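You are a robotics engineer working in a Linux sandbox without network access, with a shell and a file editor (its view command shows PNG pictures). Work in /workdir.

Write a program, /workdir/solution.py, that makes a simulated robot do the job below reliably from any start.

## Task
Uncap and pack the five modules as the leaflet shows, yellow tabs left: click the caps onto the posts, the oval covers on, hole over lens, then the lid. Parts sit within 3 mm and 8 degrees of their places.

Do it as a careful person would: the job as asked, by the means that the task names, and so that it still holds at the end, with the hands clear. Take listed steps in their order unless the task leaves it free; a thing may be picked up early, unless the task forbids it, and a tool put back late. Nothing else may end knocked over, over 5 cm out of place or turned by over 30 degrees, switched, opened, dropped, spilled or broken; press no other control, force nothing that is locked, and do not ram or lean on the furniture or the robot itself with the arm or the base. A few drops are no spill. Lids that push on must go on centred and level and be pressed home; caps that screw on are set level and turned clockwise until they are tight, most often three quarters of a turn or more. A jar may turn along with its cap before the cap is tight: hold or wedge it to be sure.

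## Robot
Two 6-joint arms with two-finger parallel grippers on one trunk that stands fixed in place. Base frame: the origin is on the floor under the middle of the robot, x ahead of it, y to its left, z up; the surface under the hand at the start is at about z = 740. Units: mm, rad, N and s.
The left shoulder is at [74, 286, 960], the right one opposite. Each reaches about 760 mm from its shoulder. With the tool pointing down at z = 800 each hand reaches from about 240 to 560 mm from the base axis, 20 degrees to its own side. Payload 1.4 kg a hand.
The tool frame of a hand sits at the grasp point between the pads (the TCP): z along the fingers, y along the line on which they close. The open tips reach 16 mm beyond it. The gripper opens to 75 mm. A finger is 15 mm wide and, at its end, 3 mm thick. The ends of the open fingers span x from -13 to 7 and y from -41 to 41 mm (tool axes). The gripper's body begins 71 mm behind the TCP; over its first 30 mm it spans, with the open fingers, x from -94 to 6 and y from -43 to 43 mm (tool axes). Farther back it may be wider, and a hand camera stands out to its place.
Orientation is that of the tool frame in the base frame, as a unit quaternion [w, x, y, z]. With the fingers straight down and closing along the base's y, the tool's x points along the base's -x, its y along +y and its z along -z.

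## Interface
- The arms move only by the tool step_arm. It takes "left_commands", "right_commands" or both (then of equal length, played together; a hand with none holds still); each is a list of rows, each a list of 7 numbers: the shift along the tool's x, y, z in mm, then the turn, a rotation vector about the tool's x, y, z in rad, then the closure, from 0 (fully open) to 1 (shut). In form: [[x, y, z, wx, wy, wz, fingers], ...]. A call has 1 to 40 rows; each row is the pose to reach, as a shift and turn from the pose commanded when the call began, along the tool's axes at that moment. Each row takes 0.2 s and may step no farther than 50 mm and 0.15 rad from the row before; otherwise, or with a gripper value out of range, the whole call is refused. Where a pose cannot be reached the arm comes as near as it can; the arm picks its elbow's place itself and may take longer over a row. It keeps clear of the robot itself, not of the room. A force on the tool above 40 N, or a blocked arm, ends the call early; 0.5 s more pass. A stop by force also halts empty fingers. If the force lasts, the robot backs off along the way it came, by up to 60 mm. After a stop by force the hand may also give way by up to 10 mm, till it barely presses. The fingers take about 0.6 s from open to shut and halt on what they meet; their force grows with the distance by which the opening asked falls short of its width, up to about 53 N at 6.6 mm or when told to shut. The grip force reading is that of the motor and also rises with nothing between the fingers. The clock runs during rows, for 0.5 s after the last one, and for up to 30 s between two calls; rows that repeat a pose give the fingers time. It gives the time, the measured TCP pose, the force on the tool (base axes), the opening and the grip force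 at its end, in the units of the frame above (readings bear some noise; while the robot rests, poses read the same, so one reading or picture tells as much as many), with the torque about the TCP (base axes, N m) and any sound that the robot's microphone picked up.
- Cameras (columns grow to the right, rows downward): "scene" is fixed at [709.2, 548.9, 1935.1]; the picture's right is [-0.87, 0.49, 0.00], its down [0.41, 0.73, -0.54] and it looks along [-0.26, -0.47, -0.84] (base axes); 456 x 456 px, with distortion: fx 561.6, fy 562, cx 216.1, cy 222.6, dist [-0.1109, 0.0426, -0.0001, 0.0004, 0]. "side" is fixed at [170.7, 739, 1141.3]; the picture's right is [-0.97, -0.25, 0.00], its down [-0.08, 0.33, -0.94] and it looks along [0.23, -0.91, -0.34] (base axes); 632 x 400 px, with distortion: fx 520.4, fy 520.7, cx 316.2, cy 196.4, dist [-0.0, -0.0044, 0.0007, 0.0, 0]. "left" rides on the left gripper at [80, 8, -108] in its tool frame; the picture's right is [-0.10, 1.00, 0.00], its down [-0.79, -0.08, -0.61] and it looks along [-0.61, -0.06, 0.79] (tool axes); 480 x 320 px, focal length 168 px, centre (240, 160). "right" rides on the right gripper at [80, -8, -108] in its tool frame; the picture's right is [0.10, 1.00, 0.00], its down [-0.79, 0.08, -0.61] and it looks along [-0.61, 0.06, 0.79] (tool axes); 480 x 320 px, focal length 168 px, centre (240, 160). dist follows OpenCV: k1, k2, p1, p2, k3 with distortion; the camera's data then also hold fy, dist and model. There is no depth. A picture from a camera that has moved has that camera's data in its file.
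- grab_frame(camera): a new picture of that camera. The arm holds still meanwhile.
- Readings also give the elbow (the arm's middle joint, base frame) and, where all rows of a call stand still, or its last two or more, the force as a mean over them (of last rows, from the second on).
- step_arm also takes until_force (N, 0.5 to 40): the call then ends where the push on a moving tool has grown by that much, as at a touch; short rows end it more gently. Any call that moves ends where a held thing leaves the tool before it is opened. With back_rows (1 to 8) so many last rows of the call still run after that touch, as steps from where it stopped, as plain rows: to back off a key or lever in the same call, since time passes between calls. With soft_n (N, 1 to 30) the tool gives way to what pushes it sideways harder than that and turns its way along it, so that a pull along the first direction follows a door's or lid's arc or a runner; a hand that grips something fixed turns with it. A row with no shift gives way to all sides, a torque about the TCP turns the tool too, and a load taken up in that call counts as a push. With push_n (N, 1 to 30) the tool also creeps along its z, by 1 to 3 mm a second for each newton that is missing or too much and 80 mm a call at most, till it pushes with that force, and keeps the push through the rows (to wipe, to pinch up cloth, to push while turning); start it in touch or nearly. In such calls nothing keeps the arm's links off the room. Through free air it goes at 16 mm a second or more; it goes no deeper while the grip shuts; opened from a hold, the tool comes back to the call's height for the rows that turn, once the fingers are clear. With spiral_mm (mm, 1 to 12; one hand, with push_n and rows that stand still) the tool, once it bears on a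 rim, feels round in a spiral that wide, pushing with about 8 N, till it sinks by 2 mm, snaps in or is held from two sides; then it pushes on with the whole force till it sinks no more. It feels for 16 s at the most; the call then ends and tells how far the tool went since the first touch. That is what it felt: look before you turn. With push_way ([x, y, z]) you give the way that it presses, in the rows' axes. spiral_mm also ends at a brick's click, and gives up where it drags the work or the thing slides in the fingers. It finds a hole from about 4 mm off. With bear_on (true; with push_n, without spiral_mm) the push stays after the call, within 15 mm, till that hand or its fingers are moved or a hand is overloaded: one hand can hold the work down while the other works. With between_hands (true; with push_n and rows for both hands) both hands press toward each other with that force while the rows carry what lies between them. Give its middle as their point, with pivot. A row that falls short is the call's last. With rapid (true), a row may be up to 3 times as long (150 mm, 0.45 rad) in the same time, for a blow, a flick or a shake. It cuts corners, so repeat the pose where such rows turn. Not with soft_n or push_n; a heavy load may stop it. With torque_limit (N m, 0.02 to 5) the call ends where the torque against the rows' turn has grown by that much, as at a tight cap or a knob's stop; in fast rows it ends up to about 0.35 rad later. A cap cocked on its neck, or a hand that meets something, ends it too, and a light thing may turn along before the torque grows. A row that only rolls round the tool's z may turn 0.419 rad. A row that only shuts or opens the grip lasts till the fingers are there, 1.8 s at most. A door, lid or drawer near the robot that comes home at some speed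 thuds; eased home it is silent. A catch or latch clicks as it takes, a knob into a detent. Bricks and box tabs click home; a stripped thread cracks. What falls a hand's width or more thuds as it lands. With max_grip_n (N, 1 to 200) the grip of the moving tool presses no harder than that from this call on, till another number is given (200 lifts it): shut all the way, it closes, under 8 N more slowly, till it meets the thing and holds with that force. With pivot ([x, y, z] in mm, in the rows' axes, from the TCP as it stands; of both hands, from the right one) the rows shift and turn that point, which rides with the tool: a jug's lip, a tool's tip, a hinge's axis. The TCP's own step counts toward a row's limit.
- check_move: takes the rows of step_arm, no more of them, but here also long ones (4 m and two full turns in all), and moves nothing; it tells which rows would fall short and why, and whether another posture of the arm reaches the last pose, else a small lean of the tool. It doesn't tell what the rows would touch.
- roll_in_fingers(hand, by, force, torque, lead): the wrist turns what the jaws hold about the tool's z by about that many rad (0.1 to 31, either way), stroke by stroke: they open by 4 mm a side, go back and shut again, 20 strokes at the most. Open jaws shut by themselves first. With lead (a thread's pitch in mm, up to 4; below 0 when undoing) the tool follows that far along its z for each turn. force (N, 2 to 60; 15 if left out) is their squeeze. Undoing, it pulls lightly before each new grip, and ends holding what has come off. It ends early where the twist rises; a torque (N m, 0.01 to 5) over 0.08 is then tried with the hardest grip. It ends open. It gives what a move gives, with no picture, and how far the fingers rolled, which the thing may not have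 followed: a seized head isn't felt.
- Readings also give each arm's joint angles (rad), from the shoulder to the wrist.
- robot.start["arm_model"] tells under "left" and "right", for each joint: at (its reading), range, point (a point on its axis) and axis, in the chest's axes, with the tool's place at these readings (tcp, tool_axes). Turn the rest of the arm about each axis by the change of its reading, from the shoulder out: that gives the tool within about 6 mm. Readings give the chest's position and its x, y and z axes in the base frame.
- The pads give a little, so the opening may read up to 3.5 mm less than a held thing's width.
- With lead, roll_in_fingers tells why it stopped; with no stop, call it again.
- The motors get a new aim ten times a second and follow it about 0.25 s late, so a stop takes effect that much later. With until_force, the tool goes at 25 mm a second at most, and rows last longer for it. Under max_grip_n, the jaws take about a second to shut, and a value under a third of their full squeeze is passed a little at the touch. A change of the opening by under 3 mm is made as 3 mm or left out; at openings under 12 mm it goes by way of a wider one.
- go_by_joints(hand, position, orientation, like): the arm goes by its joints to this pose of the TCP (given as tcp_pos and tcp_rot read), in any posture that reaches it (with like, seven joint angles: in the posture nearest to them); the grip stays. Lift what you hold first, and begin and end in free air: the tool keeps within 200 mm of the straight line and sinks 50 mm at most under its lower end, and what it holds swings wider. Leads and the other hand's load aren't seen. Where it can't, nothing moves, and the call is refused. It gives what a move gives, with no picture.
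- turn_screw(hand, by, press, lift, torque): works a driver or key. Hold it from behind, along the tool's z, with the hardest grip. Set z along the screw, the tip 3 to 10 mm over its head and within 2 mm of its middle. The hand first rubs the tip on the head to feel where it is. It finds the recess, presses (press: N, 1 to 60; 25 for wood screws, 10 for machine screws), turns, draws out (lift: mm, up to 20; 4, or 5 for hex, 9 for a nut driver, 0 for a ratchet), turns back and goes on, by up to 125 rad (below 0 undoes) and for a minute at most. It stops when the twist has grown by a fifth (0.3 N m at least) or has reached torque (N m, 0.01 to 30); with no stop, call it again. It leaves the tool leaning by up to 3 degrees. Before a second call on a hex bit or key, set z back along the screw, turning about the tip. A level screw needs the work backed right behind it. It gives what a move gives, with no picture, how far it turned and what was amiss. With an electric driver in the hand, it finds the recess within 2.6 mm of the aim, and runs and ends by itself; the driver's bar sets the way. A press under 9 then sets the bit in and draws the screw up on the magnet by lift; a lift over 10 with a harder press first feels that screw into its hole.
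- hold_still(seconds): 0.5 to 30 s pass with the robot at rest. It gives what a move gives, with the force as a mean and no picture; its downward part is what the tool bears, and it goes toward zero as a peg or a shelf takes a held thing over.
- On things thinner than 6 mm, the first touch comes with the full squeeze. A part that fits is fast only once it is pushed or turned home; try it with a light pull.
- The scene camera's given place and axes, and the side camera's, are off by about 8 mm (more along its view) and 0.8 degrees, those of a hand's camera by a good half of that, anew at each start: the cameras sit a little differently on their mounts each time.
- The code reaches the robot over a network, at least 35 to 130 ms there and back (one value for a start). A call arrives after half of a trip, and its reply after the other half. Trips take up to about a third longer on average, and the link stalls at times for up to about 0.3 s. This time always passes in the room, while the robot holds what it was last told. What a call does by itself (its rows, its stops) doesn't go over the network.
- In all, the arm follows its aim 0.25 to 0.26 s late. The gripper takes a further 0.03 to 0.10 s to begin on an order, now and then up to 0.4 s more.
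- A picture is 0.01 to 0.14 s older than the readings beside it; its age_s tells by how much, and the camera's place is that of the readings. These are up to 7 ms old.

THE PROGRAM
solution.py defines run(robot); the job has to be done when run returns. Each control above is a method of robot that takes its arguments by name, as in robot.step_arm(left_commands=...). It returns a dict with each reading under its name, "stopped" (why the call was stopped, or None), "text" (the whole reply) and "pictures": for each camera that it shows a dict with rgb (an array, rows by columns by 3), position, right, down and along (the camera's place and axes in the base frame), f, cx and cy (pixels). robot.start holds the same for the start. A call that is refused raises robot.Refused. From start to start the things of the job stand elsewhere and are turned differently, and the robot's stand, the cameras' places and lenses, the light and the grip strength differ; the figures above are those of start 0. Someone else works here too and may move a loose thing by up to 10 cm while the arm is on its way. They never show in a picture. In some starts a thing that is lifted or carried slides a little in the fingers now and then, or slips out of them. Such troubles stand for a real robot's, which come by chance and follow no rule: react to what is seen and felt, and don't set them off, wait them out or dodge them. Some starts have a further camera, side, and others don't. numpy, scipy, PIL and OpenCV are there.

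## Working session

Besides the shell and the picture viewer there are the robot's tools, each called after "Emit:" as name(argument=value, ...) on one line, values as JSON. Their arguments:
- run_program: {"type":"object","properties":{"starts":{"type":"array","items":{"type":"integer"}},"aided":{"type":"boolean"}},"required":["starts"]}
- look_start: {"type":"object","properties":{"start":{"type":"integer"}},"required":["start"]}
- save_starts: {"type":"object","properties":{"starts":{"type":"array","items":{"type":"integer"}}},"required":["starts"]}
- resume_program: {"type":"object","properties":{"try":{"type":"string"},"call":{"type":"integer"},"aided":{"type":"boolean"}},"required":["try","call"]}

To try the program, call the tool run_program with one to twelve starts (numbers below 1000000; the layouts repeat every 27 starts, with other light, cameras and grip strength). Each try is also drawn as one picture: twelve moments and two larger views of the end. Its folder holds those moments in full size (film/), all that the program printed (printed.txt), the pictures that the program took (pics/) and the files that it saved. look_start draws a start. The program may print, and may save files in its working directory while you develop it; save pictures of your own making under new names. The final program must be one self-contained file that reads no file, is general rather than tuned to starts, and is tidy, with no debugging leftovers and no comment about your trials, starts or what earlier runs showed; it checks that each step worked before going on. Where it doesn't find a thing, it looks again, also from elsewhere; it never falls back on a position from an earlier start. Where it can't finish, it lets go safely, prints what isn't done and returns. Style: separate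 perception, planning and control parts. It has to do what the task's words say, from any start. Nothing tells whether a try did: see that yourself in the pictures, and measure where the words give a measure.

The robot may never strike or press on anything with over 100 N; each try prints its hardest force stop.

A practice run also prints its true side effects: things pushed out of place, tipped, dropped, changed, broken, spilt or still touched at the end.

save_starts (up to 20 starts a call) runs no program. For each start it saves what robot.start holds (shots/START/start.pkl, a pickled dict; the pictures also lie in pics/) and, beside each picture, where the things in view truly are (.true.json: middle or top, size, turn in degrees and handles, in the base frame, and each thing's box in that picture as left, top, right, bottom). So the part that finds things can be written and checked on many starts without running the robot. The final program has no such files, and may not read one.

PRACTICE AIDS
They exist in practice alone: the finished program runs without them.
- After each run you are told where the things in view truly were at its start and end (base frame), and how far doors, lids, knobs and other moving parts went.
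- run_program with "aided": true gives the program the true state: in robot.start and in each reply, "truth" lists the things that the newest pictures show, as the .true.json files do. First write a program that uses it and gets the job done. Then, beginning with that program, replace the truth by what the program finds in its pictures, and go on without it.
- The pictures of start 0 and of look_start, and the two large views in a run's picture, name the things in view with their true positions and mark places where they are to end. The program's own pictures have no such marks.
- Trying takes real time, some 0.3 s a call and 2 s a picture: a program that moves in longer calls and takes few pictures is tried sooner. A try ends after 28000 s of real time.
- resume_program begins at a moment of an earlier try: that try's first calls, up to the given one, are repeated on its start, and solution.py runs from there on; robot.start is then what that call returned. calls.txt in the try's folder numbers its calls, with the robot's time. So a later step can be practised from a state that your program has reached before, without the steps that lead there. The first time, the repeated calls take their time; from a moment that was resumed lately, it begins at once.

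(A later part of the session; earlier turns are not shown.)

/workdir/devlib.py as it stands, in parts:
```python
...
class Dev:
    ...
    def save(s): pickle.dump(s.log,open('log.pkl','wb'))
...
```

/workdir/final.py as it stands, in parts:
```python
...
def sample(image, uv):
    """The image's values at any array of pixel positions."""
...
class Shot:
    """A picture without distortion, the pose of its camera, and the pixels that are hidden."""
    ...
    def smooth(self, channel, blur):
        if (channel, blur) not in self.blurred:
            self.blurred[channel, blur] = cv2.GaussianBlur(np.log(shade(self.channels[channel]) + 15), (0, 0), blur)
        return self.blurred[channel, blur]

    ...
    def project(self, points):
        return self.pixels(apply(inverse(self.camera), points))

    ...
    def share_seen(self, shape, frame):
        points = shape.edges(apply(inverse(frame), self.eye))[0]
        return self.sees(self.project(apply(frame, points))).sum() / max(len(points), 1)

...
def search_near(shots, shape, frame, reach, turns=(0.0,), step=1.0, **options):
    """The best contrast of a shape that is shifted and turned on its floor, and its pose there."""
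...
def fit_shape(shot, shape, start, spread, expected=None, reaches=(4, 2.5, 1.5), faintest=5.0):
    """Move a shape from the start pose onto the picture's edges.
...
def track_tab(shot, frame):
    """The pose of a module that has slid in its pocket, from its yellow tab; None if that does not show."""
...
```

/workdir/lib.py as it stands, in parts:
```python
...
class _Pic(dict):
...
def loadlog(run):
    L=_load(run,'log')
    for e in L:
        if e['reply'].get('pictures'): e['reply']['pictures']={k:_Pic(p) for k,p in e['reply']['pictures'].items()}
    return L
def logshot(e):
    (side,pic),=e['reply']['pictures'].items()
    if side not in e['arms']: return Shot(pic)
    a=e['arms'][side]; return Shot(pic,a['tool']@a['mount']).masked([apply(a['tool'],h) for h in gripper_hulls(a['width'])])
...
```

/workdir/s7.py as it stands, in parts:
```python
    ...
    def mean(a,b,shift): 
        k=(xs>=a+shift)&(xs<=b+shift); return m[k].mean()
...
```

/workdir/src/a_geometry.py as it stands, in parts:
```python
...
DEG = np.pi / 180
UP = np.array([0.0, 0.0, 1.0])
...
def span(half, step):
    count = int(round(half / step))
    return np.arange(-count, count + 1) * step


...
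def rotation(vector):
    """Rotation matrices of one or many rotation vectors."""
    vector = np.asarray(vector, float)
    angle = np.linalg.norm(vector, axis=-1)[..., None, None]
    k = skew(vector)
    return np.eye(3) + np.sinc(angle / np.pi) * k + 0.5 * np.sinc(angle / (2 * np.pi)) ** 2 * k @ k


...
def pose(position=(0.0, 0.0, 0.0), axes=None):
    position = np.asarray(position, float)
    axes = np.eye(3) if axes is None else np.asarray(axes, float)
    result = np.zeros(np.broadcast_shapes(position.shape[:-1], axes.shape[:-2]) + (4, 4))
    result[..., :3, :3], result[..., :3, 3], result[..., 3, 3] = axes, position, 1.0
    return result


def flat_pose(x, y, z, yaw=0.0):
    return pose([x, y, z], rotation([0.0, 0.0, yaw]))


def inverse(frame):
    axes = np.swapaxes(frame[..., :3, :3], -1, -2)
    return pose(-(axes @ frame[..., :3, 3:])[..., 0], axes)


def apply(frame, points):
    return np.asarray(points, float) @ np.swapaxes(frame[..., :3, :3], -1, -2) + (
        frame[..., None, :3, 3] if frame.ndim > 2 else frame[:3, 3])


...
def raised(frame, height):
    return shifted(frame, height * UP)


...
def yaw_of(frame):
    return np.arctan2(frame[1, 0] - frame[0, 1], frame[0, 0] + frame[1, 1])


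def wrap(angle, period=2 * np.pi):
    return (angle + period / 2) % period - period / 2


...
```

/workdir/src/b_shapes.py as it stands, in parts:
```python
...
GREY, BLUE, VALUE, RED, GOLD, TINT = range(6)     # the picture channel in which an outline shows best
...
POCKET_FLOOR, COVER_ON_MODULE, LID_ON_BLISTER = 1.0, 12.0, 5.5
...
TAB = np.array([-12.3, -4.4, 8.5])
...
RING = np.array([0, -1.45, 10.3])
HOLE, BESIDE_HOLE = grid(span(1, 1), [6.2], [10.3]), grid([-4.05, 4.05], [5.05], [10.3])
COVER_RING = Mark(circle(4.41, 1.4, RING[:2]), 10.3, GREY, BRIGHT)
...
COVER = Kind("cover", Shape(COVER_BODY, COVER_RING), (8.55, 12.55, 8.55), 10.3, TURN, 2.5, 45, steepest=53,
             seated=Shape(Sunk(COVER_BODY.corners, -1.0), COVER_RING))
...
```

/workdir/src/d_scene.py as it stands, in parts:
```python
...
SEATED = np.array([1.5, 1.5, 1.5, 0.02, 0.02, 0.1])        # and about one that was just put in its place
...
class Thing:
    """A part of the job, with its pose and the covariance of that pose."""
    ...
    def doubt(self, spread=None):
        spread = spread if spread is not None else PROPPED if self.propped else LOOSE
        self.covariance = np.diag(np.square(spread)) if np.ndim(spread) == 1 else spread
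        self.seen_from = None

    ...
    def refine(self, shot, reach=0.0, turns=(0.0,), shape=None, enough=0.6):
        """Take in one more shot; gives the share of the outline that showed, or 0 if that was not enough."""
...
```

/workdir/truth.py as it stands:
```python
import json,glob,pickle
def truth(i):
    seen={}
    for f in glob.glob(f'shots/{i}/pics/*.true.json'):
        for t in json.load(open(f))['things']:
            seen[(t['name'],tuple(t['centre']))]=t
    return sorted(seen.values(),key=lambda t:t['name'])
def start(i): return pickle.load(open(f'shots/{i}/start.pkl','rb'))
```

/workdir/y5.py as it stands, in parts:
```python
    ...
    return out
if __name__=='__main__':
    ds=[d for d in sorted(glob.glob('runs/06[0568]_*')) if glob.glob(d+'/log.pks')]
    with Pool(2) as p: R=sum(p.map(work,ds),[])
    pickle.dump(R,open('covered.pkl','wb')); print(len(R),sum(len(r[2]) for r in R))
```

```bash
cd /workdir && grep -n "COVER_ON_MODULE" src/b_shapes.py src/a_geometry.py src/d_scene.py| head -3 | cut -c1-200; cat > y6.py <<'EOF'
from lib import *
from lib import _Pic
from multiprocessing import Pool
R=pickle.load(open('covered.pkl','rb'))
def work(k):
    d,e,items=R[k]; e['reply']['pictures']={s:_Pic(p) for s,p in e['reply']['pictures'].items()}
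    shot=logshot(e); rng=np.random.default_rng(k); out=[]
    for true,my in items:
        frame=true@flat_pose(*rng.normal(0,1,2),0,rng.uniform(-8,8)*DEG)
        score,ring=search_near([shot],COVER_RING,frame,4,step=0.7,blur=0.6,limit=0.6)
        f=fit_shape(shot,COVER_RING,ring,[2,2,0.1,1e-3,1e-3,1e-3],reaches=(1.5,1.5)); ring=f.pose
        c=apply(ring,RING)
        # hole
        angles=span(20*DEG,.5*DEG); turns=pose(RING,rotation(angles[:,None]*UP))@pose(-RING)
        hole,beside=(sample(shot.smooth(GREY,0.6),shot.project(apply(ring@turns,p))) for p in (HOLE,BESIDE_HOLE))
        s=beside.mean(1)-hole.mean(1); yh=yaw_of(ring@turns[s.argmax()])
        # tab
        mod=track_tab(shot,raised(ring,-COVER_ON_MODULE))
        yt=np.nan
        if mod is not None:
            v=(apply(mod,TAB)-c)[:2]; u=(TAB-RING)[:2]; yt=np.arctan2(v[1],v[0])-np.arctan2(u[1],u[0])
        # outline
        t=Thing(COVER,ring); t.seat=0; t.doubt(SEATED); sh=t.refine(shot,2,span(12*DEG,6*DEG)); yo=yaw_of(t.pose) if sh else np.nan
        ray=apply(inverse(true),shot.eye)-RING; y=yaw_of(true)
        out.append([k,np.linalg.norm(ray),np.arccos(ray[2]/np.linalg.norm(ray))/DEG,np.arctan2(ray[1],ray[0])/DEG,score,wrap(yh-y)/DEG,s.max(),wrap(yt-y)/DEG,wrap(yt-my*DEG)/DEG,wrap(yo-y)/DEG,sh,*(c-apply(true,RING))[:2]])
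    return out
if __name__=='__main__':
    with Pool(2) as p: A=np.array(sum(p.map(work,range(0,len(R),2)),[]))
    np.save('y6.npy',A)
EOF
time python y6.py; cat > y7.py <<'EOF'
import numpy as np
np.set_printoptions(precision=2,suppress=True,linewidth=170)
A=np.load('y6.npy'); A=A[A[:,4]>.35]; print(len(A))
def st(v):
    n=len(v); v=v[np.isfinite(v)]
    return '%3d/%3d med %5.1f mad %4.1f p95 %4.1f'%(len(v),n,np.median(v),1.48*np.median(abs(v-np.median(v))),np.percentile(abs(v-np.median(v)),95)) if len(v) else '-'
for lo,hi in((0,110),(110,135),(135,160),(160,200)):
  for a,b in((0,25),(25,42),(42,55),(55,90)):
    B=A[(A[:,1]>=lo)&(A[:,1]<hi)&(A[:,2]>=a)&(A[:,2]<b)]
    if len(B)>8: print(lo,hi,'incl',a,b,'| hole',st(B[:,5]),'| tab',st(B[:,7]),'| tab/mod',st(B[:,8]),'| outl',st(B[:,9]))
for a in range(-180,180,30):
    B=A[(A[:,3]>=a)&(A[:,3]<a+30)&(A[:,1]<165)]
    if len(B)>8: print('az',a,'| hole',st(B[:,5]),'| tab',st(B[:,7]),'| tab/mod',st(B[:,8]),'| outl',st(B[:,9]))
EOF
python y7.py
```

```text
src/b_shapes.py:299:POCKET_FLOOR, COVER_ON_MODULE, LID_ON_BLISTER = 1.0, 12.0, 5.5
src/d_scene.py:159:            return raised(self.seat_pose(MODULE, seat), COVER_ON_MODULE)
1621
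110 135 incl 25 42 | hole  12/ 12 med  -0.7 mad  1.1 p95  3.6 | tab   7/ 12 med   1.0 mad  1.0 p95  5.8 | tab/mod   7/ 12 med   2.3 mad  0.8 p95  3.3 | outl  12/ 12 med  -1.8 mad  1.3 p95  2.3
110 135 incl 42 55 | hole  64/ 64 med  -1.0 mad  2.4 p95  4.3 | tab  57/ 64 med   0.5 mad  2.1 p95  4.2 | tab/mod  57/ 64 med   1.2 mad  1.9 p95  2.9 | outl  64/ 64 med  -0.9 mad  1.5 p95  2.6
135 160 incl 0 25 | hole  52/ 52 med   4.7 mad  2.8 p95  6.2 | tab  35/ 52 med   2.0 mad  2.9 p95  4.7 | tab/mod  35/ 52 med   2.0 mad  1.5 p95  5.0 | outl  52/ 52 med  -1.2 mad  6.4 p95 16.1
135 160 incl 25 42 | hole 182/182 med   1.7 mad  3.4 p95 13.2 | tab  62/182 med   0.7 mad  2.0 p95  3.5 | tab/mod  62/182 med   1.4 mad  1.1 p95  2.8 | outl 182/182 med  -1.9 mad  3.0 p95  7.9
135 160 incl 42 55 | hole 274/274 med  -3.9 mad  6.7 p95 16.1 | tab 250/274 med   0.4 mad  2.5 p95  5.1 | tab/mod 250/274 med   1.3 mad  1.8 p95  4.3 | outl 274/274 med  -0.8 mad  1.8 p95  4.3
135 160 incl 55 90 | hole 145/145 med  -7.1 mad  6.5 p95 18.2 | tab 140/145 med   0.2 mad  1.7 p95  4.3 | tab/mod 140/145 med   1.1 mad  1.3 p95  3.3 | outl 144/145 med   1.1 mad  3.8 p95  5.4
160 200 incl 0 25 | hole  69/ 69 med   4.9 mad  3.2 p95  6.0 | tab  28/ 69 med  -0.0 mad  2.4 p95  4.2 | tab/mod  28/ 69 med   1.1 mad  1.7 p95  3.2 | outl  69/ 69 med   0.5 mad  7.4 p95 15.7
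160 200 incl 25 42 | hole 335/335 med   3.2 mad  3.2 p95  6.6 | tab 150/335 med   0.8 mad  2.1 p95 19.9 | tab/mod 150/335 med   1.4 mad  1.5 p95 20.4 | outl 335/335 med  -2.4 mad  3.9 p95  9.5
160 200 incl 42 55 | hole 286/286 med  -2.4 mad  7.2 p95 18.8 | tab 259/286 med   0.9 mad  2.4 p95  5.8 | tab/mod 259/286 med   1.1 mad  1.6 p95  5.3 | outl 286/286 med  -0.2 mad  2.6 p95  4.5
160 200 incl 55 90 | hole 192/192 med  -9.7 mad  8.8 p95 25.4 | tab 168/192 med   1.1 mad  3.2 p95  7.0 | tab/mod 168/192 med   1.0 mad  1.8 p95  8.4 | outl 190/192 med   1.7 mad  2.1 p95  6.1
az -150 | hole 164/164 med  -0.1 mad  7.4 p95 14.6 | tab 125/164 med   0.7 mad  2.5 p95  5.1 | tab/mod 125/164 med   1.6 mad  1.8 p95  3.8 | outl 164/164 med  -0.0 mad  3.8 p95  8.5
az -120 | hole 442/442 med  -3.5 mad  7.6 p95 14.4 | tab 290/442 med   0.2 mad  2.2 p95  4.7 | tab/mod 290/442 med   1.3 mad  1.9 p95  3.4 | outl 442/442 med  -0.7 mad  2.6 p95  5.9
az -90 | hole 198/198 med   0.7 mad  3.2 p95 12.9 | tab 179/198 med   0.6 mad  1.6 p95  3.5 | tab/mod 179/198 med   1.0 mad  1.0 p95  2.5 | outl 198/198 med  -2.1 mad  1.6 p95  4.0
az -60 | hole  83/ 83 med   3.9 mad  4.3 p95  9.9 | tab  56/ 83 med   2.7 mad  2.7 p95  5.7 | tab/mod  56/ 83 med   2.8 mad  2.8 p95  6.0 | outl  83/ 83 med   0.1 mad  3.7 p95 16.9
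real	0m41.864s
user	0m56.768s
sys	0m3.263s
```

```bash
cd /workdir && cat > y8.py <<'EOF'
from lib import *
import json,sys
def table(run,x,ys,lo):
    fs=sorted(glob.glob(f'runs/{run}/pics/*.png'),key=lambda f:int(f.split('/')[-1].split('_')[0]))
    for f in fs:
        n=int(f.split('/')[-1].split('_')[0])
        if n<lo: continue
        c=json.load(open(f[:-4]+'.json')); c['rgb']=cv2.imread(f)[...,::-1].copy()
        shot=Shot(c); row=[]
        for y in ys:
            frame=flat_pose(x,y,762.85,-90*DEG); s='     -     '
            if np.linalg.norm(shot.eye-frame[:3,3])<215 and shot.share_seen(COVER.shape,frame)>.99:
                score,ring=search_near([shot],COVER_RING,frame,15,step=0.7,blur=0.6,limit=0.6)
                if score>.35:
                    ring=fit_shape(shot,COVER_RING,ring,[2,2,0.1,1e-3,1e-3,1e-3],reaches=(1.5,1.5)).pose
                    mod=track_tab(shot,raised(ring,-COVER_ON_MODULE)); s='    ring   '
                    if mod is not None:
                        v=(apply(mod,TAB)-apply(ring,RING))[:2]; u=(TAB-RING)[:2]
                        s='%5.1f (%4.1f)'%(wrap(np.arctan2(v[1],v[0])-np.arctan2(u[1],u[0])+90*DEG)/DEG,np.linalg.norm(v))
            row.append(s)
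        if any('(' in s for s in row): print(f.split('/')[-1][:-4].ljust(11),*row)
print('final -2 -5 -1 +8 -3'); table('067_start2034',394.5,[13,46,79,112,147],860)
print('final -7 2 -1 2 -1'); table('067_start2035',444,[-138,-104,-70,-37,-3],900)
EOF
python y8.py
```

```text
final -2 -5 -1 +8 -3
861_right    -3.0 (12.0)      -           -           -           -     
863_right       ring      7.4 (13.7)      -           -           -     
896_right    -7.3 (11.1)  -7.4 (12.4)  17.2 (13.6)      -           -     
898_right   -10.2 (10.4) -10.0 (12.4)  23.2 (13.8)      -           -     
901_right     0.7 (12.6)  -6.8 (13.3)      -           -           -     
903_right    -4.6 (11.6)  -6.4 (12.5)      -           -           -     
905_right    -4.6 (11.5)     ring         -           -           -     
912_right    -6.1 (11.5)  -6.5 (12.5)      -           -           -     
916_right    -7.0 (11.7)  -6.6 (12.6)      -           -           -     
918_right    -7.7 (11.5)  -9.0 (12.6)      -           -           -     
924_right    -8.6 (11.6)  -8.9 (13.3)     ring         -           -     
926_right    -4.3 (12.4)  -5.8 (13.5)      -           -           -     
948_right    -8.1 (10.3)  -9.8 (11.9)  -7.9 (13.1)     ring         -     
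950_right   -10.7 ( 8.5) -16.0 (11.6)  -7.3 (12.8)  13.8 (15.4)      -     
953_right    -4.0 (11.6)  -8.0 (12.8)  -6.6 (13.4)      -           -     
955_right        -      -11.6 (12.3)     ring         -           -     
957_right    -7.1 (11.0) -12.1 (12.3)  -5.3 (12.9)      -           -     
959_right   -11.7 (10.6) -15.4 (12.2)     ring         -           -     
965_right       ring        ring     -4.6 (13.4)      -           -     
968_right       ring    -11.0 (12.6)     ring         -           -     
1000_left        -           -           -       12.9 (11.6)  -3.4 (19.5)
1002_left        -           -           -        8.9 (11.4)      -     
1004_left        -           -           -       10.6 (11.4)      -     
1009_left        -           -           -        8.0 (11.5)      -     
1012_left        -       -9.1 (10.6)     ring         -          ring   
1014_left        -      -10.6 (10.2)     ring         -          ring   
1017_left        -       -0.6 (11.9)   2.1 (11.9)  11.9 (12.1)      -     
1021_left     3.9 (10.4)  -2.4 (11.1)     ring        ring     25.0 (17.3)
1026_left     0.7 (10.5)  -4.6 (11.0)     ring        ring     21.7 (18.5)
1028_left   -26.7 (16.5)  -3.2 (10.9)     ring        ring     13.1 (13.5)
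1034_left    -2.2 (10.2)  -4.1 (10.8)  -0.6 (11.2)     ring      0.0 (12.2)
1037_left    -3.5 (10.4)  -5.4 (11.1)  -2.3 (11.5)     ring     -0.7 (12.4)
final -7 2 -1 2 -1
929_right    15.0 (19.6)      -           -           -          ring   
931_right    13.8 (19.0)      -           -          ring        ring   
958_right        -      -47.4 (14.1)      -          ring    -38.0 (18.6)
981_right        -       19.9 (15.3)      -           -          ring   
1003_right       -       24.5 (15.4)      -           -          ring   
1012_right       -       30.1 (15.1)      -           -          ring   
1026_right       -       26.6 (16.2)      -           -          ring   
1041_right       -        9.7 (13.5)      -           -          ring   
1048_right       -       -7.2 (12.0)      -          ring        ring   
1051_right       -       -4.6 (12.3)     ring        ring        ring   
1087_right       -       -1.8 (11.7)      -           -           -     
1100_right       -        7.0 (13.2)      -           -           -     
1102_right       -        7.2 (13.2)      -           -           -     
1105_right       -       -1.2 (13.4)      -          ring         -     
1107_right       -       -1.7 (12.2)      -           -           -     
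1109_right   29.6 (15.4)  -1.7 (12.2)      -           -          ring   
1116_right       -       -0.3 (12.3)      -           -          ring   
1118_right       -       -2.5 (12.3)      -           -           -     
1122_right       -       -1.9 (12.3)      -           -          ring   
1124_right      ring     -2.2 (12.4)      -           -           -     
1131_right       -       -0.1 (12.3)      -           -          ring   
1137_right   20.1 (14.0)  -1.6 (12.2)      -           -           -     
1139_right       -       -1.8 (12.3)      -           -           -     
1144_right      ring     -1.8 (12.3)      -           -           -     
1146_right   15.9 (13.2)  -2.0 (12.2)      -           -           -     
1152_right    4.4 (12.2)  -3.6 (12.4)      -           -           -     
1158_right    1.4 (12.2)  -3.1 (12.4)      -           -           -     
1177_right       -      -22.3 (10.0)      -          ring         -     
1179_right  -45.0 ( 9.5) -29.9 ( 9.7)      -          ring         -     
1182_right  -10.4 (12.1)  -0.5 (12.3)      -           -           -     
1184_right  -12.8 (10.9)  -2.8 (11.3)      -          ring        ring   
1186_right  -15.7 (10.8)  -5.1 (11.1)      -           -          ring   
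1193_right  -14.5 (10.9)  -3.6 (11.3)      -          ring        ring   
1195_right  -13.1 (11.0)  -0.9 (11.3)      -          ring         -     
1197_right  -15.4 (10.9)  -2.4 (11.0)      -          ring        ring   
1204_right  -13.7 (11.2)  -2.3 (11.4)      -          ring        ring   
1206_right  -14.1 (10.4)  -6.3 (10.9)      -        8.6 (13.2)     ring   
1212_right  -17.6 ( 9.7) -11.8 (10.8)     ring    -10.1 (12.3)     ring   
1216_right  -21.3 (10.8)  -6.2 (11.0)     ring     -6.3 (12.5)      -     
1233_right  -30.8 (11.4)     ring        ring    -42.7 (29.7) -41.7 (18.1)
1235_right  -40.5 (10.9)      -      -57.6 (16.6)      -      -16.2 (14.8)
1238_right  -10.6 (12.2)  -2.4 (12.7)      -        1.8 (13.3)      -     
1240_right  -11.6 (11.5)   0.3 (11.7)     ring     -1.9 (12.3)     ring   
1242_right  -12.6 (11.4)  -5.3 (11.7)     ring     -3.1 (12.4)     ring   
1244_right  -12.0 (10.9)  -3.5 (11.3)      -       -4.9 (12.3)     ring   
1246_right  -15.2 (11.6)  -1.9 (11.9)      -       -2.4 (12.7)     ring   
1253_right  -12.7 (11.2)  -1.3 (11.5)     ring     -1.9 (12.4)     ring   
1260_right  -13.7 (11.6)  -0.1 (11.8)      -       -1.4 (12.5)     ring   
1264_right  -12.7 (11.5)  -1.8 (11.8)     ring      2.0 (12.6)     ring   
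1266_right  -13.1 (11.6)  -2.6 (11.8)      -       -2.3 (12.6)     ring   
1268_right  -13.3 (11.3)  -5.5 (11.7)      -       -1.7 (12.4)     ring   
1270_right  -12.1 (11.6)  -3.3 (11.9)      -       -1.8 (12.6)     ring   
1274_right  -10.9 (11.2)  -2.8 (11.7)     ring     -3.6 (12.5)     ring   
1276_right  -13.7 (11.2)  -3.2 (11.6)      -       -1.8 (12.4)     ring   
1279_right  -10.8 (12.3)  -0.3 (12.6)      -           -           -     
1281_right  -12.8 (11.5)     ring         -       -0.5 (12.5)     ring   
1283_right  -13.2 (11.6)  -1.3 (11.7)     ring     -3.6 (12.4)     ring   
1285_right  -12.3 (11.4)  -4.2 (11.7)      -        0.7 (12.4)     ring   
1287_right  -12.0 (11.6)  -2.1 (12.0)     ring     -2.3 (12.6)     ring   
1289_right  -13.8 (11.7)  -2.5 (11.9)      -       -1.9 (12.6)     ring   
1296_right  -12.5 (11.8)  -2.2 (11.9)     ring     -2.7 (12.9)     ring   
1301_right  -12.8 (11.6)  -3.1 (12.0)      -       -0.1 (12.5)     ring   
1304_right  -12.5 (11.7)  -2.5 (12.0)     ring     -2.4 (12.6)     ring   
1306_right  -13.0 (11.3)  -2.8 (11.7)     ring     -3.4 (12.7)     ring   
1308_right  -13.1 (11.8)  -1.8 (12.1)      -       -1.6 (12.8)     ring   
1310_right  -13.3 (11.7)  -1.5 (12.0)     ring     -2.1 (12.6)     ring   
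1313_right  -14.8 (11.6)  -2.0 (11.9)      -       -2.7 (12.6)     ring   
1315_right  -13.3 (11.2)  -4.4 (11.5)  10.7 (13.3)  -1.5 (12.4)      -     
1322_right  -18.8 (11.0)     ring    -11.1 (12.5)  -4.1 (12.8)     ring   
1324_right  -18.8 (11.7)  -6.4 (11.8)  -8.6 (12.7)  -3.7 (13.1)     ring   
1344_right       -           -           -           -      -40.7 (13.0)
1369_right       -           -       -9.2 (10.2)  -2.9 (10.7)      -     
1371_right       -           -      -10.6 ( 9.3)  -8.9 (10.6)      -     
1374_right       -       -3.6 (11.8)  -4.8 (12.4)  -0.4 (12.7)      -     
1376_right  -15.7 (10.5)  -4.2 (10.9)  -2.4 (11.3)  -3.5 (11.9)     ring   
1378_right  -18.6 (10.4)  -5.1 (10.5)  -8.5 (11.3)  -2.8 (11.9)     ring   
1380_right  -16.4 (10.1)  -5.7 (10.8)  -6.6 (11.3)  -2.8 (11.8)      -     
1382_right  -12.3 ( 9.9)  -5.6 (10.2)  -7.9 (11.1)  -5.0 (11.7)      -     
1388_right  -28.1 ( 9.3) -12.6 ( 9.8) -11.9 (10.8) -11.1 (11.7)     ring   
1390_right  -20.7 ( 9.5)  -9.8 (10.6) -13.1 (11.3) -10.5 (12.2)     ring   
```

```bash
cd /workdir && sed -n 150,181p src/e_plan.py; sed -n 195,300p src/e_plan.py; grep -n "def press" -A22 src/e_plan.py; grep -n "def pocketed" -A6 src/d_scene.py; sed -n 254,302p src/g_skills.py | grep -v "# DEV"; grep -n "def squared" -A8 src/b_shapes.py
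```

```text
class Carry:
    """A plan to carry a thing: the arm, its grasp, and the pose in which the thing is set down."""

    def __init__(self, cost=np.inf, arm=None, grasp=None, goal=None, final=False):
        self.cost, self.arm, self.grasp, self.goal, self.final = cost, arm, grasp, goal, final


def equal_poses(kind, frame):
    """The poses in which a thing is as good as in this one."""
    return frame @ pose(axes=rotation(np.arange(0, TURN - 0.01, kind.period or 15 * DEG)[:, None] * UP))


class Planner:
    def __init__(self, scene, arms):
        self.scene, self.arms = scene, arms

    def other(self, arm):
        return self.arms[arm is self.arms[0]]

    # ---- costs

    @staticmethod
    def strain(arm, tools):
        """Zero for a pose that is easy to reach, infinite for one that is not within reach."""
        q, short = arm.rough_joints(tools)
        margin = arm.chain.margin(q)
        costs = 4 * np.maximum(0.4 - margin, 0) + 7 * np.maximum(0.8 - q[..., 2], 0)
        return np.where((short > 0) | (margin < 0.08), np.inf, costs)

    @staticmethod
        body = apply(tools, BODY_POINTS)
        headroom = np.min([block.distance(body).min(-1) for block in self.scene.blocks([thing]) + [TABLE]], axis=0)
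        cost = (np.maximum(1 - gaps / 5, 0) ** 2).sum(0) * 2.5 + np.maximum(1 - headroom / 20, 0) ** 2 * 3
        return np.where((gaps.min(0) < -2) | (headroom < 4), np.inf, cost)

    def cramped(self, arm, tools, width=40.0):
        """The cost of the hand's nearness to the robot's body, which the robot judges by its own readings."""
        as_read = arm.chain.forward(arm.rough_joints(tools)[0])
        true, read = (self.gaps(frames, width, ROBOT_BODY).min(0) for frames in (tools, as_read))
        return np.where((true < 10) | (read < 14), np.inf, np.maximum(28 - read, 0) / 3)

    def take_costs(self, arm, thing, grasps):
        tools = thing.level @ grasps.grips
        costs = grasps.costs + np.maximum(self.strain(arm, tools), self.strain(arm, raised(tools, 45)))
        fair = np.isfinite(costs)
        costs[fair] += self.crowding(tools[fair], grasps.openings[fair], thing, thing.place[2])
        if self.scene.pocketed(thing):
            gaps = self.gaps(tools, grasps.openings, [self.scene.pocket_walls(thing.place)])[0]
            costs += np.where(gaps < -1, np.inf, 2 * np.maximum(1.5 - gaps, 0))
        fair = np.isfinite(costs)
        costs[fair] += np.maximum(*(self.cramped(arm, raised(tools[fair], up), grasps.openings[fair]) for up in (0, 25)))
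        return costs

    def put_costs(self, arm, thing, grasps, goals):
        """For each grasp, the cost of setting the thing down in the best of the goals, and that goal."""
        tools = goals @ grasps.holds[:, None]
        entering = raised(goals @ (hook(thing.kind, grasps.holds) @ grasps.holds)[:, None], 10)
        costs = np.max([self.strain(arm, frames) for frames in (tools, entering, raised(tools, 45))], axis=0)
        if thing.kind is COVER:     # it has to be aimed very finely, which a stretched elbow or a slanting hand does badly
            costs += 5 * np.maximum(1.3 - arm.rough_joints(entering)[0][..., 2], 0)
            costs += 0.6 * np.maximum(np.arccos(np.clip(-tools[..., 2, 2], -1, 1)) / DEG - 31, 0)
        beyond = costs > np.sort(costs, axis=1)[:, [min(len(goals) - 1, 7)]]
        fair = np.isfinite(costs) & ~beyond
        widths = np.broadcast_to(grasps.widths[:, None] + 7, costs.shape)
        costs[fair] += self.crowding(tools[fair], widths[fair], thing, goals[0, 2, 3])
        costs[fair] += self.cramped(arm, tools[fair])
        costs[beyond | ~grasps.fit_to_seat(arm.mount)[:, None]] = np.inf
        return costs.min(1), goals[costs.argmin(1)]

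    # ---- carrying

    def free_spots(self, thing):
        """Poses on the table or in a tray with room all round."""
        half_x, half_y, _ = thing.kind.size
        yaws = np.arange(0, thing.kind.period or 0.01, 15 * DEG) if thing.kind.long else [0]
        spots = step_pose(grid(np.arange(275, 540, 20.0), span(400, 20), [TABLE_Z + 9], [0], [0], yaws))
        outline = apply(spots, stack(rounded_box(half_x, half_y, 0, 8.0), [(0, 0)])[0])
        room = np.min([block.distance(outline * [1, 1, 0] + [0, 0, z]).min(-1) for z in (TABLE_Z + 3, TABLE_Z + 10)
                       for block in self.scene.blocks([thing]) + self.scene.floors()[-1:]], axis=0)
        free = (room > (8 if thing.kind.long else 16)) & (outline[..., 0].min(-1) > 235)
        free &= self.scene.on_bench(outline, 40).all(-1)
        spots, room = spots[free], room[free]
        spots[:, 2, 3] = [self.scene.floor_at(place) for place in spots[:, :3, 3]]
        return spots, 0.5 * np.maximum(1 - room / 32, 0) + 3 * np.maximum(1 - room / 16, 0)

    def takings(self, thing):
        """The arms that can take the thing, or the one that has it, with their grasps and costs."""
        for arm in self.arms:
            if arm.load is thing:
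                return [(arm, Grasps.held(arm), np.zeros(1))]
        options = []
        for grasps in (Grasps.of(thing.kind), Grasps.of(thing.kind, tight=True)):
            for arm in (arm for arm in self.arms if arm.load is None):
                costs = self.take_costs(arm, thing, grasps)
                if np.isfinite(costs).any():
                    options.append((arm, grasps[np.isfinite(costs)], costs[np.isfinite(costs)]))
            if any(costs.min() < 3 for _, _, costs in options):
                break
        return options

    def lift(self, thing):
        """The easiest way to pick the thing up."""
        return min((Carry(costs.min(), arm, grasps[costs.argmin()]) for arm, grasps, costs in self.takings(thing)),
                   key=lambda plan: plan.cost, default=Carry())

    def direct(self, thing, seat, takings):
        best = Carry()
        for arm, grasps, costs in takings:
            more, goals = self.put_costs(arm, thing, grasps, equal_poses(thing.kind, seat))
            k = (costs + more).argmin()
            if costs[k] + more[k] < best.cost:
                best = Carry(costs[k] + more[k], arm, grasps[k], goals[k], True)
        return best

    def relay(self, thing, seat, takings):
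        """Set the thing down on a free spot near its seat, from where it is easy to bring there, or to stand up."""
        spots, narrow = self.free_spots(thing)
        chosen = np.argsort(narrow + np.linalg.norm(spots[:, :3, 3] - seat[:3, 3], axis=1) / 400)[:60]
        turns = np.array([0, np.pi]) if thing.kind.long else np.arange(0, TURN, 20 * DEG)
        frames = (spots[chosen, None] @ pose(axes=rotation(turns[:, None] * UP))).reshape(-1, 4, 4)
        grasps, onward = Grasps.of(thing.kind), np.full(len(frames), np.inf)
        grasps, goals = grasps[grasps.gaps > 5], equal_poses(thing.kind, seat)
        for arm in self.arms:
            costs = grasps.costs + (0 if thing.kind in TOPPLED else self.put_costs(arm, thing, grasps, goals)[0])
            good = np.argsort(costs)[:24]
            onward = np.minimum(onward, (costs[good] + self.strain(arm, frames[:, None] @ grasps.grips[good])).min(1))
        onward += np.repeat(narrow[chosen] + np.arange(len(chosen)) / 200, len(turns))
        best = Carry()
        for arm, grasps, costs in takings:
            good = np.argsort(costs)[:24]
            total = onward[:, None] + costs[good] + self.strain(arm, frames[:, None] @ grasps.holds[good])
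            spot, k = np.unravel_index(np.argsort(total, axis=None)[:200], total.shape)
            tools = frames[spot] @ grasps.holds[good[k]]
            total = total[spot, k] + self.crowding(tools, grasps.widths[good[k]] + 7, thing, TABLE_Z) + self.cramped(arm, tools)
            n = total.argmin()
            if total[n] < best.cost:
362:    def press(self, thing):
363-        """The best way to set the finger tips on the thing's top."""
364-        grasps = Grasps.on_top(thing.kind)
365-        options = [(arm, self.take_costs(arm, thing, grasps)) for arm in self.arms if arm.load is None]
366-        return min((Carry(costs.min(), arm, grasps[costs.argmin()]) for arm, costs in options if np.isfinite(costs).any()),
367-                   key=lambda plan: plan.cost, default=Carry())
368-
369-    def meeting(self, holder, takes):
370-        """Where in the air the other hand can best take the holder's load: its pose and which grip."""
371-        taker, upright = self.other(holder), inverse(holder.load_pose)[2, 2] < 0
372-        toward = holder.chain.mirror * (1 if upright else -1)
373-        x, bearing, tilt, spin = grid([340, 380], span(40 * DEG, 10 * DEG), np.arange(55, 110, 7.5) * DEG,
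374-                                      np.arange(0, TURN, 10 * DEG)).T
375-        axes = rotation(np.outer(bearing, UP)) @ rotation(np.outer(-toward * tilt, [1, 0, 0])) @ rotation(np.outer(spin, UP))
376-        frames = pose(np.column_stack([x, 0 * x, 870 + 0 * x]), axes)
377-        held = self.strain(holder, frames @ inverse(holder.load_pose))
378-        frames, held = frames[np.isfinite(held)], held[np.isfinite(held)]
379-        back = pose([0, 0, -60 if upright else 60])
380-        total = held[:, None] + takes.costs + np.maximum(self.strain(taker, frames[:, None] @ takes.grips),
381-                                                         self.strain(taker, frames[:, None] @ back @ takes.grips))
382-        place, k = np.unravel_index(np.argsort(total, axis=None)[:200], total.shape)
383-        total, blocks = total[place, k], self.scene.blocks([holder.load]) + [TABLE] + ROBOT_BODY
384-        for grips in (inverse(holder.load_pose), takes.grips[k], back @ takes.grips[k]):
178:    def pocketed(self, thing):
179-        """Whether the thing lies loose in a pocket, below the blister's flange."""
180-        blister = self.blister_under(thing.place)
181-        return bool(blister and thing.seat is None and not thing.kind.long and thing.place[2] < blister.place[2] + 7)
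182-
183-    def telling_shape(self, thing):
184-        """What shows of a cover in a pocket; None for any other thing, which shows whole."""
            if thing.kind.name != kind.name:
                raise Trouble(f"what seemed a {kind.name} is a {thing.kind.name}")
            if self.unmoved(thing, before):
                clear, seen = max(kind.height - apply(grip, TIP_CORNER)[2], 0), False
                for height in (clear + 18, clear + 5):
                    self.move(arm, raised(thing.level @ grip, height))
                    seen |= self.sight(arm, thing, 3)
                if (seen or attempt > 0) and self.unmoved(thing, before, 1.6):
                    return plan
        raise Trouble(f"the {thing.kind.name} does not show clearly")

    @staticmethod
    def unmoved(thing, before, leeway=1.0):
        """Whether a plan for the thing's former pose still holds. The ends of the clear lid show only roughly."""
        change = pose_step(inverse(before) @ thing.pose)
        return np.linalg.norm(change[:2] / [4 if thing.kind is LID else 1, 1]) < 5 * leeway and abs(change[5]) < 10 * DEG * leeway

    def feel_top(self, arm, thing, goal):
        """Touch the thing's top with shut fingers; puts its height right, and gives the change."""
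        opening, top = Arm.OPEN * (1 - arm.closure), thing.place[2] + thing.kind.height
        touching = raised(goal, top - apply(goal, TIP_CORNER)[2])
        self.move(arm, raised(touching, 8), 40)
        arm.settle(raised(touching, 8), 1.5, 3, (1, 1, 0.2, 10, 10, 10))
        arm.set_width(5)
        self.move(arm, raised(touching, -7), 20)
        change = float(np.clip(hand_points(arm.tool, arm.width)[:, 2].min() + Arm.GIVE - top, -4, 4))
        self.move(arm, raised(touching, change + 6), 40, 0)
        arm.set_width(opening)
        thing.pose = raised(thing.pose, change)
        return change

    def descend(self, arm, goal, tolerance):
        """Take the hand to just above the goal, and straight down to it."""
        arm.settle(raised(goal, (arm.tool - goal)[2, 3]), tolerance, 4, (1, 1, 0.2, 10, 10, 10))
        self.move(arm, goal, 30)

    def reach_into_pocket(self, arm, goal):
        """Feel for the narrow room between a thing and the walls of its pocket; gives the pose in which the tips got in."""
        for aside in (0.0, 1.2, -1.2, 2.4, -2.4):
            beside = goal @ pose([0, aside, 0])
            self.descend(arm, beside, 0.6)
            if (arm.tool - goal)[2, 3] < 2.2:
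                return beside
            self.move(arm, raised(arm.tool, 7), 30)
        raise Trouble("the fingers find no room in the pocket")

282:    def squared(self, grips):
283-        """The grips as they will be once the thing has settled between the pads."""
284-        if self.long:
285-            turn = np.cross(grips[..., :3, 1] * np.sign(grips[..., 1:2, 1]), [0, 1, 0])
286-            return pose(grips[..., :3, 3], rotation(turn) @ grips[..., :3, :3])
287-        return pose(axes=rotation(-self.askew(grips)[..., None] * UP)) @ grips
288-
289-
290-TABLE_Z = 740.0
```

```bash
cd /workdir && cat > y9.py <<'EOF'
import numpy as np
np.set_printoptions(precision=2,suppress=True,linewidth=170)
A=np.load('y6.npy'); A=A[(A[:,4]>.35)&np.isfinite(A[:,8])&(A[:,1]<175)]
t=np.tan(np.radians(A[:,2])); az=np.radians(A[:,3]); X=np.c_[np.ones(len(A)),t*np.cos(az),t*np.sin(az)]; y=A[:,8]; w=np.ones(len(y))
for _ in range(20):
    c=np.linalg.lstsq(X*w[:,None],y*w,rcond=None)[0]; r=y-X@c; w=1/np.sqrt(1+(r/2)**2)
print(c,len(y),1.48*np.median(abs(r)),np.percentile(abs(r),[90,95,99]))
for a in range(-150,-30,12):
    m=(A[:,3]>=a)&(A[:,3]<a+12)
    if m.sum()>5: print(a,m.sum(),np.median(y[m]).round(1),(1.48*np.median(abs(y[m]-np.median(y[m])))).round(1),np.percentile(y[m],[1,5,95,99]),'incl',np.median(A[m,2]).round())
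EOF
python y9.py
```

```text
[1.96 0.48 0.55] 898 1.6153146669512057 [3.26 4.52 9.11]
-150 26 1.4 1.1 [-1.73 -0.79  4.51  4.94] incl 32.0
-138 100 1.2 1.7 [-4.45 -1.83  4.2   7.3 ] incl 49.0
-126 224 1.2 1.8 [-2.58 -1.24  4.42  5.38] incl 49.0
-114 207 1.4 1.8 [-1.88 -1.5   4.43  6.73] incl 51.0
-102 32 1.3 2.0 [-2.98 -1.43  4.53  5.53] incl 45.0
-90 50 1.3 1.1 [-0.83 -0.64  4.14  4.64] incl 45.0
-78 104 0.8 1.1 [-1.57 -0.89  3.33  5.14] incl 48.0
-66 77 1.3 1.0 [-0.3   0.05  3.41  3.81] incl 47.0
-54 61 5.5 2.8 [ 0.09  0.87  9.88 11.41] incl 49.0
-42 8 -28.5 3.7 [-34.67 -33.71   7.12  10.31] incl 35.0
```

```bash
cd /workdir && sed -n 62,149p src/e_plan.py; grep -n "def press_home" -A32 src/g_skills.py | grep -v "# DEV"; sed -n 82,120p src/g_skills.py | grep -v "# DEV"; grep -n "def holding" -A5 src/g_skills.py; grep -n "def set_width" -A16 src/f_arm.py
```

```text
    """The tilt with which a load enters its seat: a cover leads with the end that is away from the camera."""
    angle = 9 * DEG * (kind is COVER) * np.sign(holds[..., 1, 0])
    return pose(axes=rotation(np.multiply.outer(angle, [1.0, 0, 0])))


def righting(grips):
    """The angle by which a toppled thing can be tipped back, till the hand or its camera comes too near the table."""
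    across = np.abs(grips[..., 0, 1]) < 0.5
    return across * (np.where(grips[..., 0, 0] < 0, 49, 26) * DEG - np.arcsin(grips[..., 0, 2]))


class Grasps:
    """Ways to hold a thing: the tool's poses in its frame before and after closing, the openings and costs."""

    def __init__(self, kind, grips, gaps, costs, holds=None):
        self.kind, self.grips, self.gaps, self.costs = kind, grips, gaps, costs
        on_ends = np.abs(kind.askew(grips)) > 60 * DEG
        self.holds = np.where(on_ends[..., None, None], grips, kind.squared(grips)) if holds is None else holds
        self.openings, self.widths = kind.width(grips) + 2 * gaps, kind.width(self.holds)

    def __getitem__(self, index):
        return Grasps(self.kind, self.grips[index], self.gaps[index], self.costs[index], self.holds[index])

    def fit_to_seat(self, mount):
        """Whether the thing is held square and deep enough, and a lid so that the camera sees both its ends."""
        kind, holds = self.kind, self.holds
        depth = kind.height - apply(holds, [TIP_CORNER])[:, 0, 2]
        fit = (np.abs(kind.askew(self.grips)) < 6.5 * DEG) & (depth > (2.0 if kind.long else 4.5))
        if kind.oval:
            fit &= self.widths < 2 * kind.waist[0] + 0.55
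        if kind is LID:
            ends = apply(inverse(holds @ mount), grid([-92, 92], [0], [kind.height]))
            fit &= (ends[..., 1] > -0.85 * ends[..., 2]).all(1) & (np.abs(holds[:, 0, 3]) < 45)
        return fit

    @classmethod
    @functools.cache
    def of(cls, kind, tight=False):
        """Grasps from above. The tight ones open less, take a cover by its upper edge, or tilt away to the side."""
        if kind in TOPPLED:
            return cls.across(kind, tight)
        leans = np.arange(-22.5 * DEG if kind.long else 0, kind.steepest, 7.5 * DEG)
        yaws, offsets = ([0, np.pi], span(75, 15)) if kind.long else (np.arange(24) * 15 * DEG, [0])
        gaps = [6.0, 3.5] if not tight else [5.0] if kind is LID else [3.0, 1.5]
        raises = [0, 2.5] if tight and kind is COVER else [0]
        sways = np.array([-11, -6, 6, 11]) * DEG if tight and kind is LID else [0]
        yaw, lean, along, gap, up, sway = grid(yaws, leans, offsets, gaps, raises, sways).T
        grips = np.array([top_grasp(*values) for values in zip(yaw, lean, 0 * up, along)])
        grips = pose(np.outer(kind.low + up + 25 * np.abs(sway), UP), rotation(np.outer(sway, [1, 0, 0]))) @ grips
        askew, slant = np.abs(kind.askew(grips)) / (45 * DEG), (lean / (45 * DEG)) ** 2
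        twist = np.where(askew > 1.5, 2.0, (2.5 + 3 * slant) * askew ** 2)      # a thing that turns may roll off the pads
        costs = 1.5 * slant + 0.3 * (lean < 0) + (along / 50) ** 2 + twist + 0.2 * (6 - gap) + 0.3 * up + 200 * sway ** 2
        return cls(kind, grips, gap, costs)[(askew < 1.01) | (askew > 1.99)]

    @classmethod
    def across(cls, kind, tight):
        """Grasps of a toppled thing; the farther it can then be tipped back, the better."""
        yaws, gaps, raises = (np.arange(4) * np.pi / 2, [4.0, 2.0], [0, 6]) if tight else ([0, np.pi], [8.0], [0])
        yaw, lean, gap, up = grid(yaws, np.arange(-22.5, 46, 7.5) * DEG, gaps, raises).T
        grips = np.array([top_grasp(*values) for values in zip(yaw, lean, kind.low + up)])
        return cls(kind, grips, gap, 0.2 * (8 - gap) + 0.4 * up + 0.1 * np.clip(65 - righting(grips) / DEG, 0, 30))

    @classmethod
    def held(cls, arm):
        grips = inverse(arm.load_pose)[None]
        held = cls(arm.load.kind, grips, np.array([3.5]), np.zeros(1), grips)
        held.widths = np.array([arm.width])
        return held

    @classmethod
    def on_top(cls, kind):
        """Poses in which the shut finger tips stand on the middle of the thing's top."""
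        yaw, lean = grid(np.arange(24) * 15 * DEG, np.array([0, -10, 10, 20, 30]) * DEG).T
        axes = np.array([tool_axes(*values) for values in zip(yaw, lean)])
        tips = np.column_stack([7 * np.sign(lean), 0 * lean, 16 + 0 * lean])
        grips = pose(kind.height * UP - (axes @ tips[..., None])[..., 0], axes)
        return cls(kind, grips, -kind.width(grips) / 2, 3 * np.abs(lean))

    @classmethod
    def facing(cls, kind, held):
        """Grasps from the far side of a thing that is held with this grip, the fingers crossed."""
        closing = np.arctan2(held[1, 1], held[0, 1])
        if held[2, 2] < 0:
            grips = [under_grasp(turn - closing, lean, 5.0) for turn, lean in grid([0, np.pi], [-30 * DEG, -20 * DEG])]
        else:
            grips = [top_grasp(turn + closing, lean * DEG, kind.low + 2) for turn, lean in grid([0, np.pi], [0, 15, 28])]
        grips = np.array(grips)
        return cls(kind, grips, np.full(len(grips), 10.0), 3 * (1 - np.abs(grips[:, 2, 2])) * (held[2, 2] > 0))
512:    def press_home(self, thing, wipe=0):
513-        """Press on the top of a thing with the shut finger tips; true if it clicked.
514-
515-        With wipe (1 or -1) the tips first draw it lightly to and fro along its length, for it to drop into place.
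516-        """
517-        plan, top = self.planner.press(thing), thing.level
518-        if plan.arm is None:
519-            raise Trouble(f"no hand can press the {thing.kind.name} home")
520-        arm, clicks, point = plan.arm, self.link.clicks, apply(top, thing.kind.height * UP)
521-        self.stand_by(self.planner.other(arm))
522-        arm.closure = 1.0
523-        self.travel(arm, raised(top @ plan.grasp.grips, 14))
524-        self.look(arm)
525-        self.move(arm, top @ plan.grasp.grips, 20)
526-        light = 6.0 * abs(wipe)
527-        for change in [-light * UP] + [wipe * sideways * top[:3, 0] for sideways in (6.0, -14.0, 8.0)] if wipe else ():
528-            self.push(arm, change, point, (0.5, 1.0))
529-        if self.link.clicks == clicks:
530-            self.push(arm, (light - SEATINGS[thing.kind].push) * UP, point)
531-        self.relax(arm)
532-        self.move(arm, raised(arm.tool, 25), 60, 0)
533-        return self.link.clicks > clicks
534-
535-    # ---- from hand to hand
536-
537-    def join(self, holder, kind, shape, squeeze):
538-        """Let the other hand take hold of the holder's load from the far side, where it shows this shape."""
539-        thing, taker = holder.load, self.planner.other(holder)
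540-        place, grasp = self.planner.meeting(holder, Grasps.facing(kind, inverse(holder.load_pose)))
541-        side = -np.sign(grasp.grips[2, 2])
543-        self.travel(holder, place @ inverse(holder.load_pose))
544-        self.check_load(holder)
    def look(self, arm, at_other=False):
        """A shot from the hand's camera; the plate, if it is in view, corrects the arm's pose."""
        self.carry_along()
        shot, other = arm.look(), self.planner.other(arm).hulls()
        shape, hulls = self.scene.landmark()
        clear = shot.masked(hulls + other)
        near = np.linalg.norm(shot.eye - apply(self.scene.plate, [-40, 0, 0])) < 300
        if near and clear.share_seen(shape, self.scene.plate) > 0.4:
            fit = fit_shape(clear, shape, self.scene.plate, [4, 4, 4, 0.02, 0.02, 0.02], reaches=(6, 4, 2.5, 1.5))
            if fit.share > 0.6 and fit.matched > 50:
                arm.learn_from_plate(shot, fit)
                self.carry_along()
        return shot if at_other else shot.masked(other)

    def calibrate(self, arm):
        """Learn the arm's errors from views of the plate; gives the shots that showed it."""
        shots = []
        for turn, lean, distance, off in self.CALIBRATION_VIEWS:
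            if self.view(arm, apply(self.scene.plate, [-35, 0, 8]), distance, turn * DEG, lean * DEG, off * DEG):
                shot = arm.look().masked(self.planner.other(arm).hulls())
                fit = search_plate(shot, BARE_PLATE, self.scene.plate)
                if fit.share > 0.6 and arm.learn_from_plate(shot, fit) < Calibration.OUTLIER:
                    self.scene.plate = self.calibration.plate()
                    shots.append(shot)
        return shots

    def sight(self, arm, thing, reach):
        """Look at a loose thing and bring its pose up to date; false if it does not show."""
        shot = self.look(arm).masked(self.scene.clutter(thing), 1)
        if not thing.refine(shot, reach, shape=self.scene.telling_shape(thing)):
            return False
        if not self.scene.pocketed(thing):
            thing.find_front(shot)
        return True

353:    def holding(self, arm, goal, height=0.0):
354-        """The tool's pose with the load this high over its goal."""
355-        return raised(goal @ inverse(arm.load_pose), height)
356-
357-    def lower_onto(self, arm, goal):
358-        """Stand the load on a spot; false if something turns out to lie there."""
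352:    def set_width(self, width, **options):
353-        self.closure = float(np.clip(1 - width / self.OPEN, 0, 1))
354-        return self.send([self.aim_q] * 2, **options)
```

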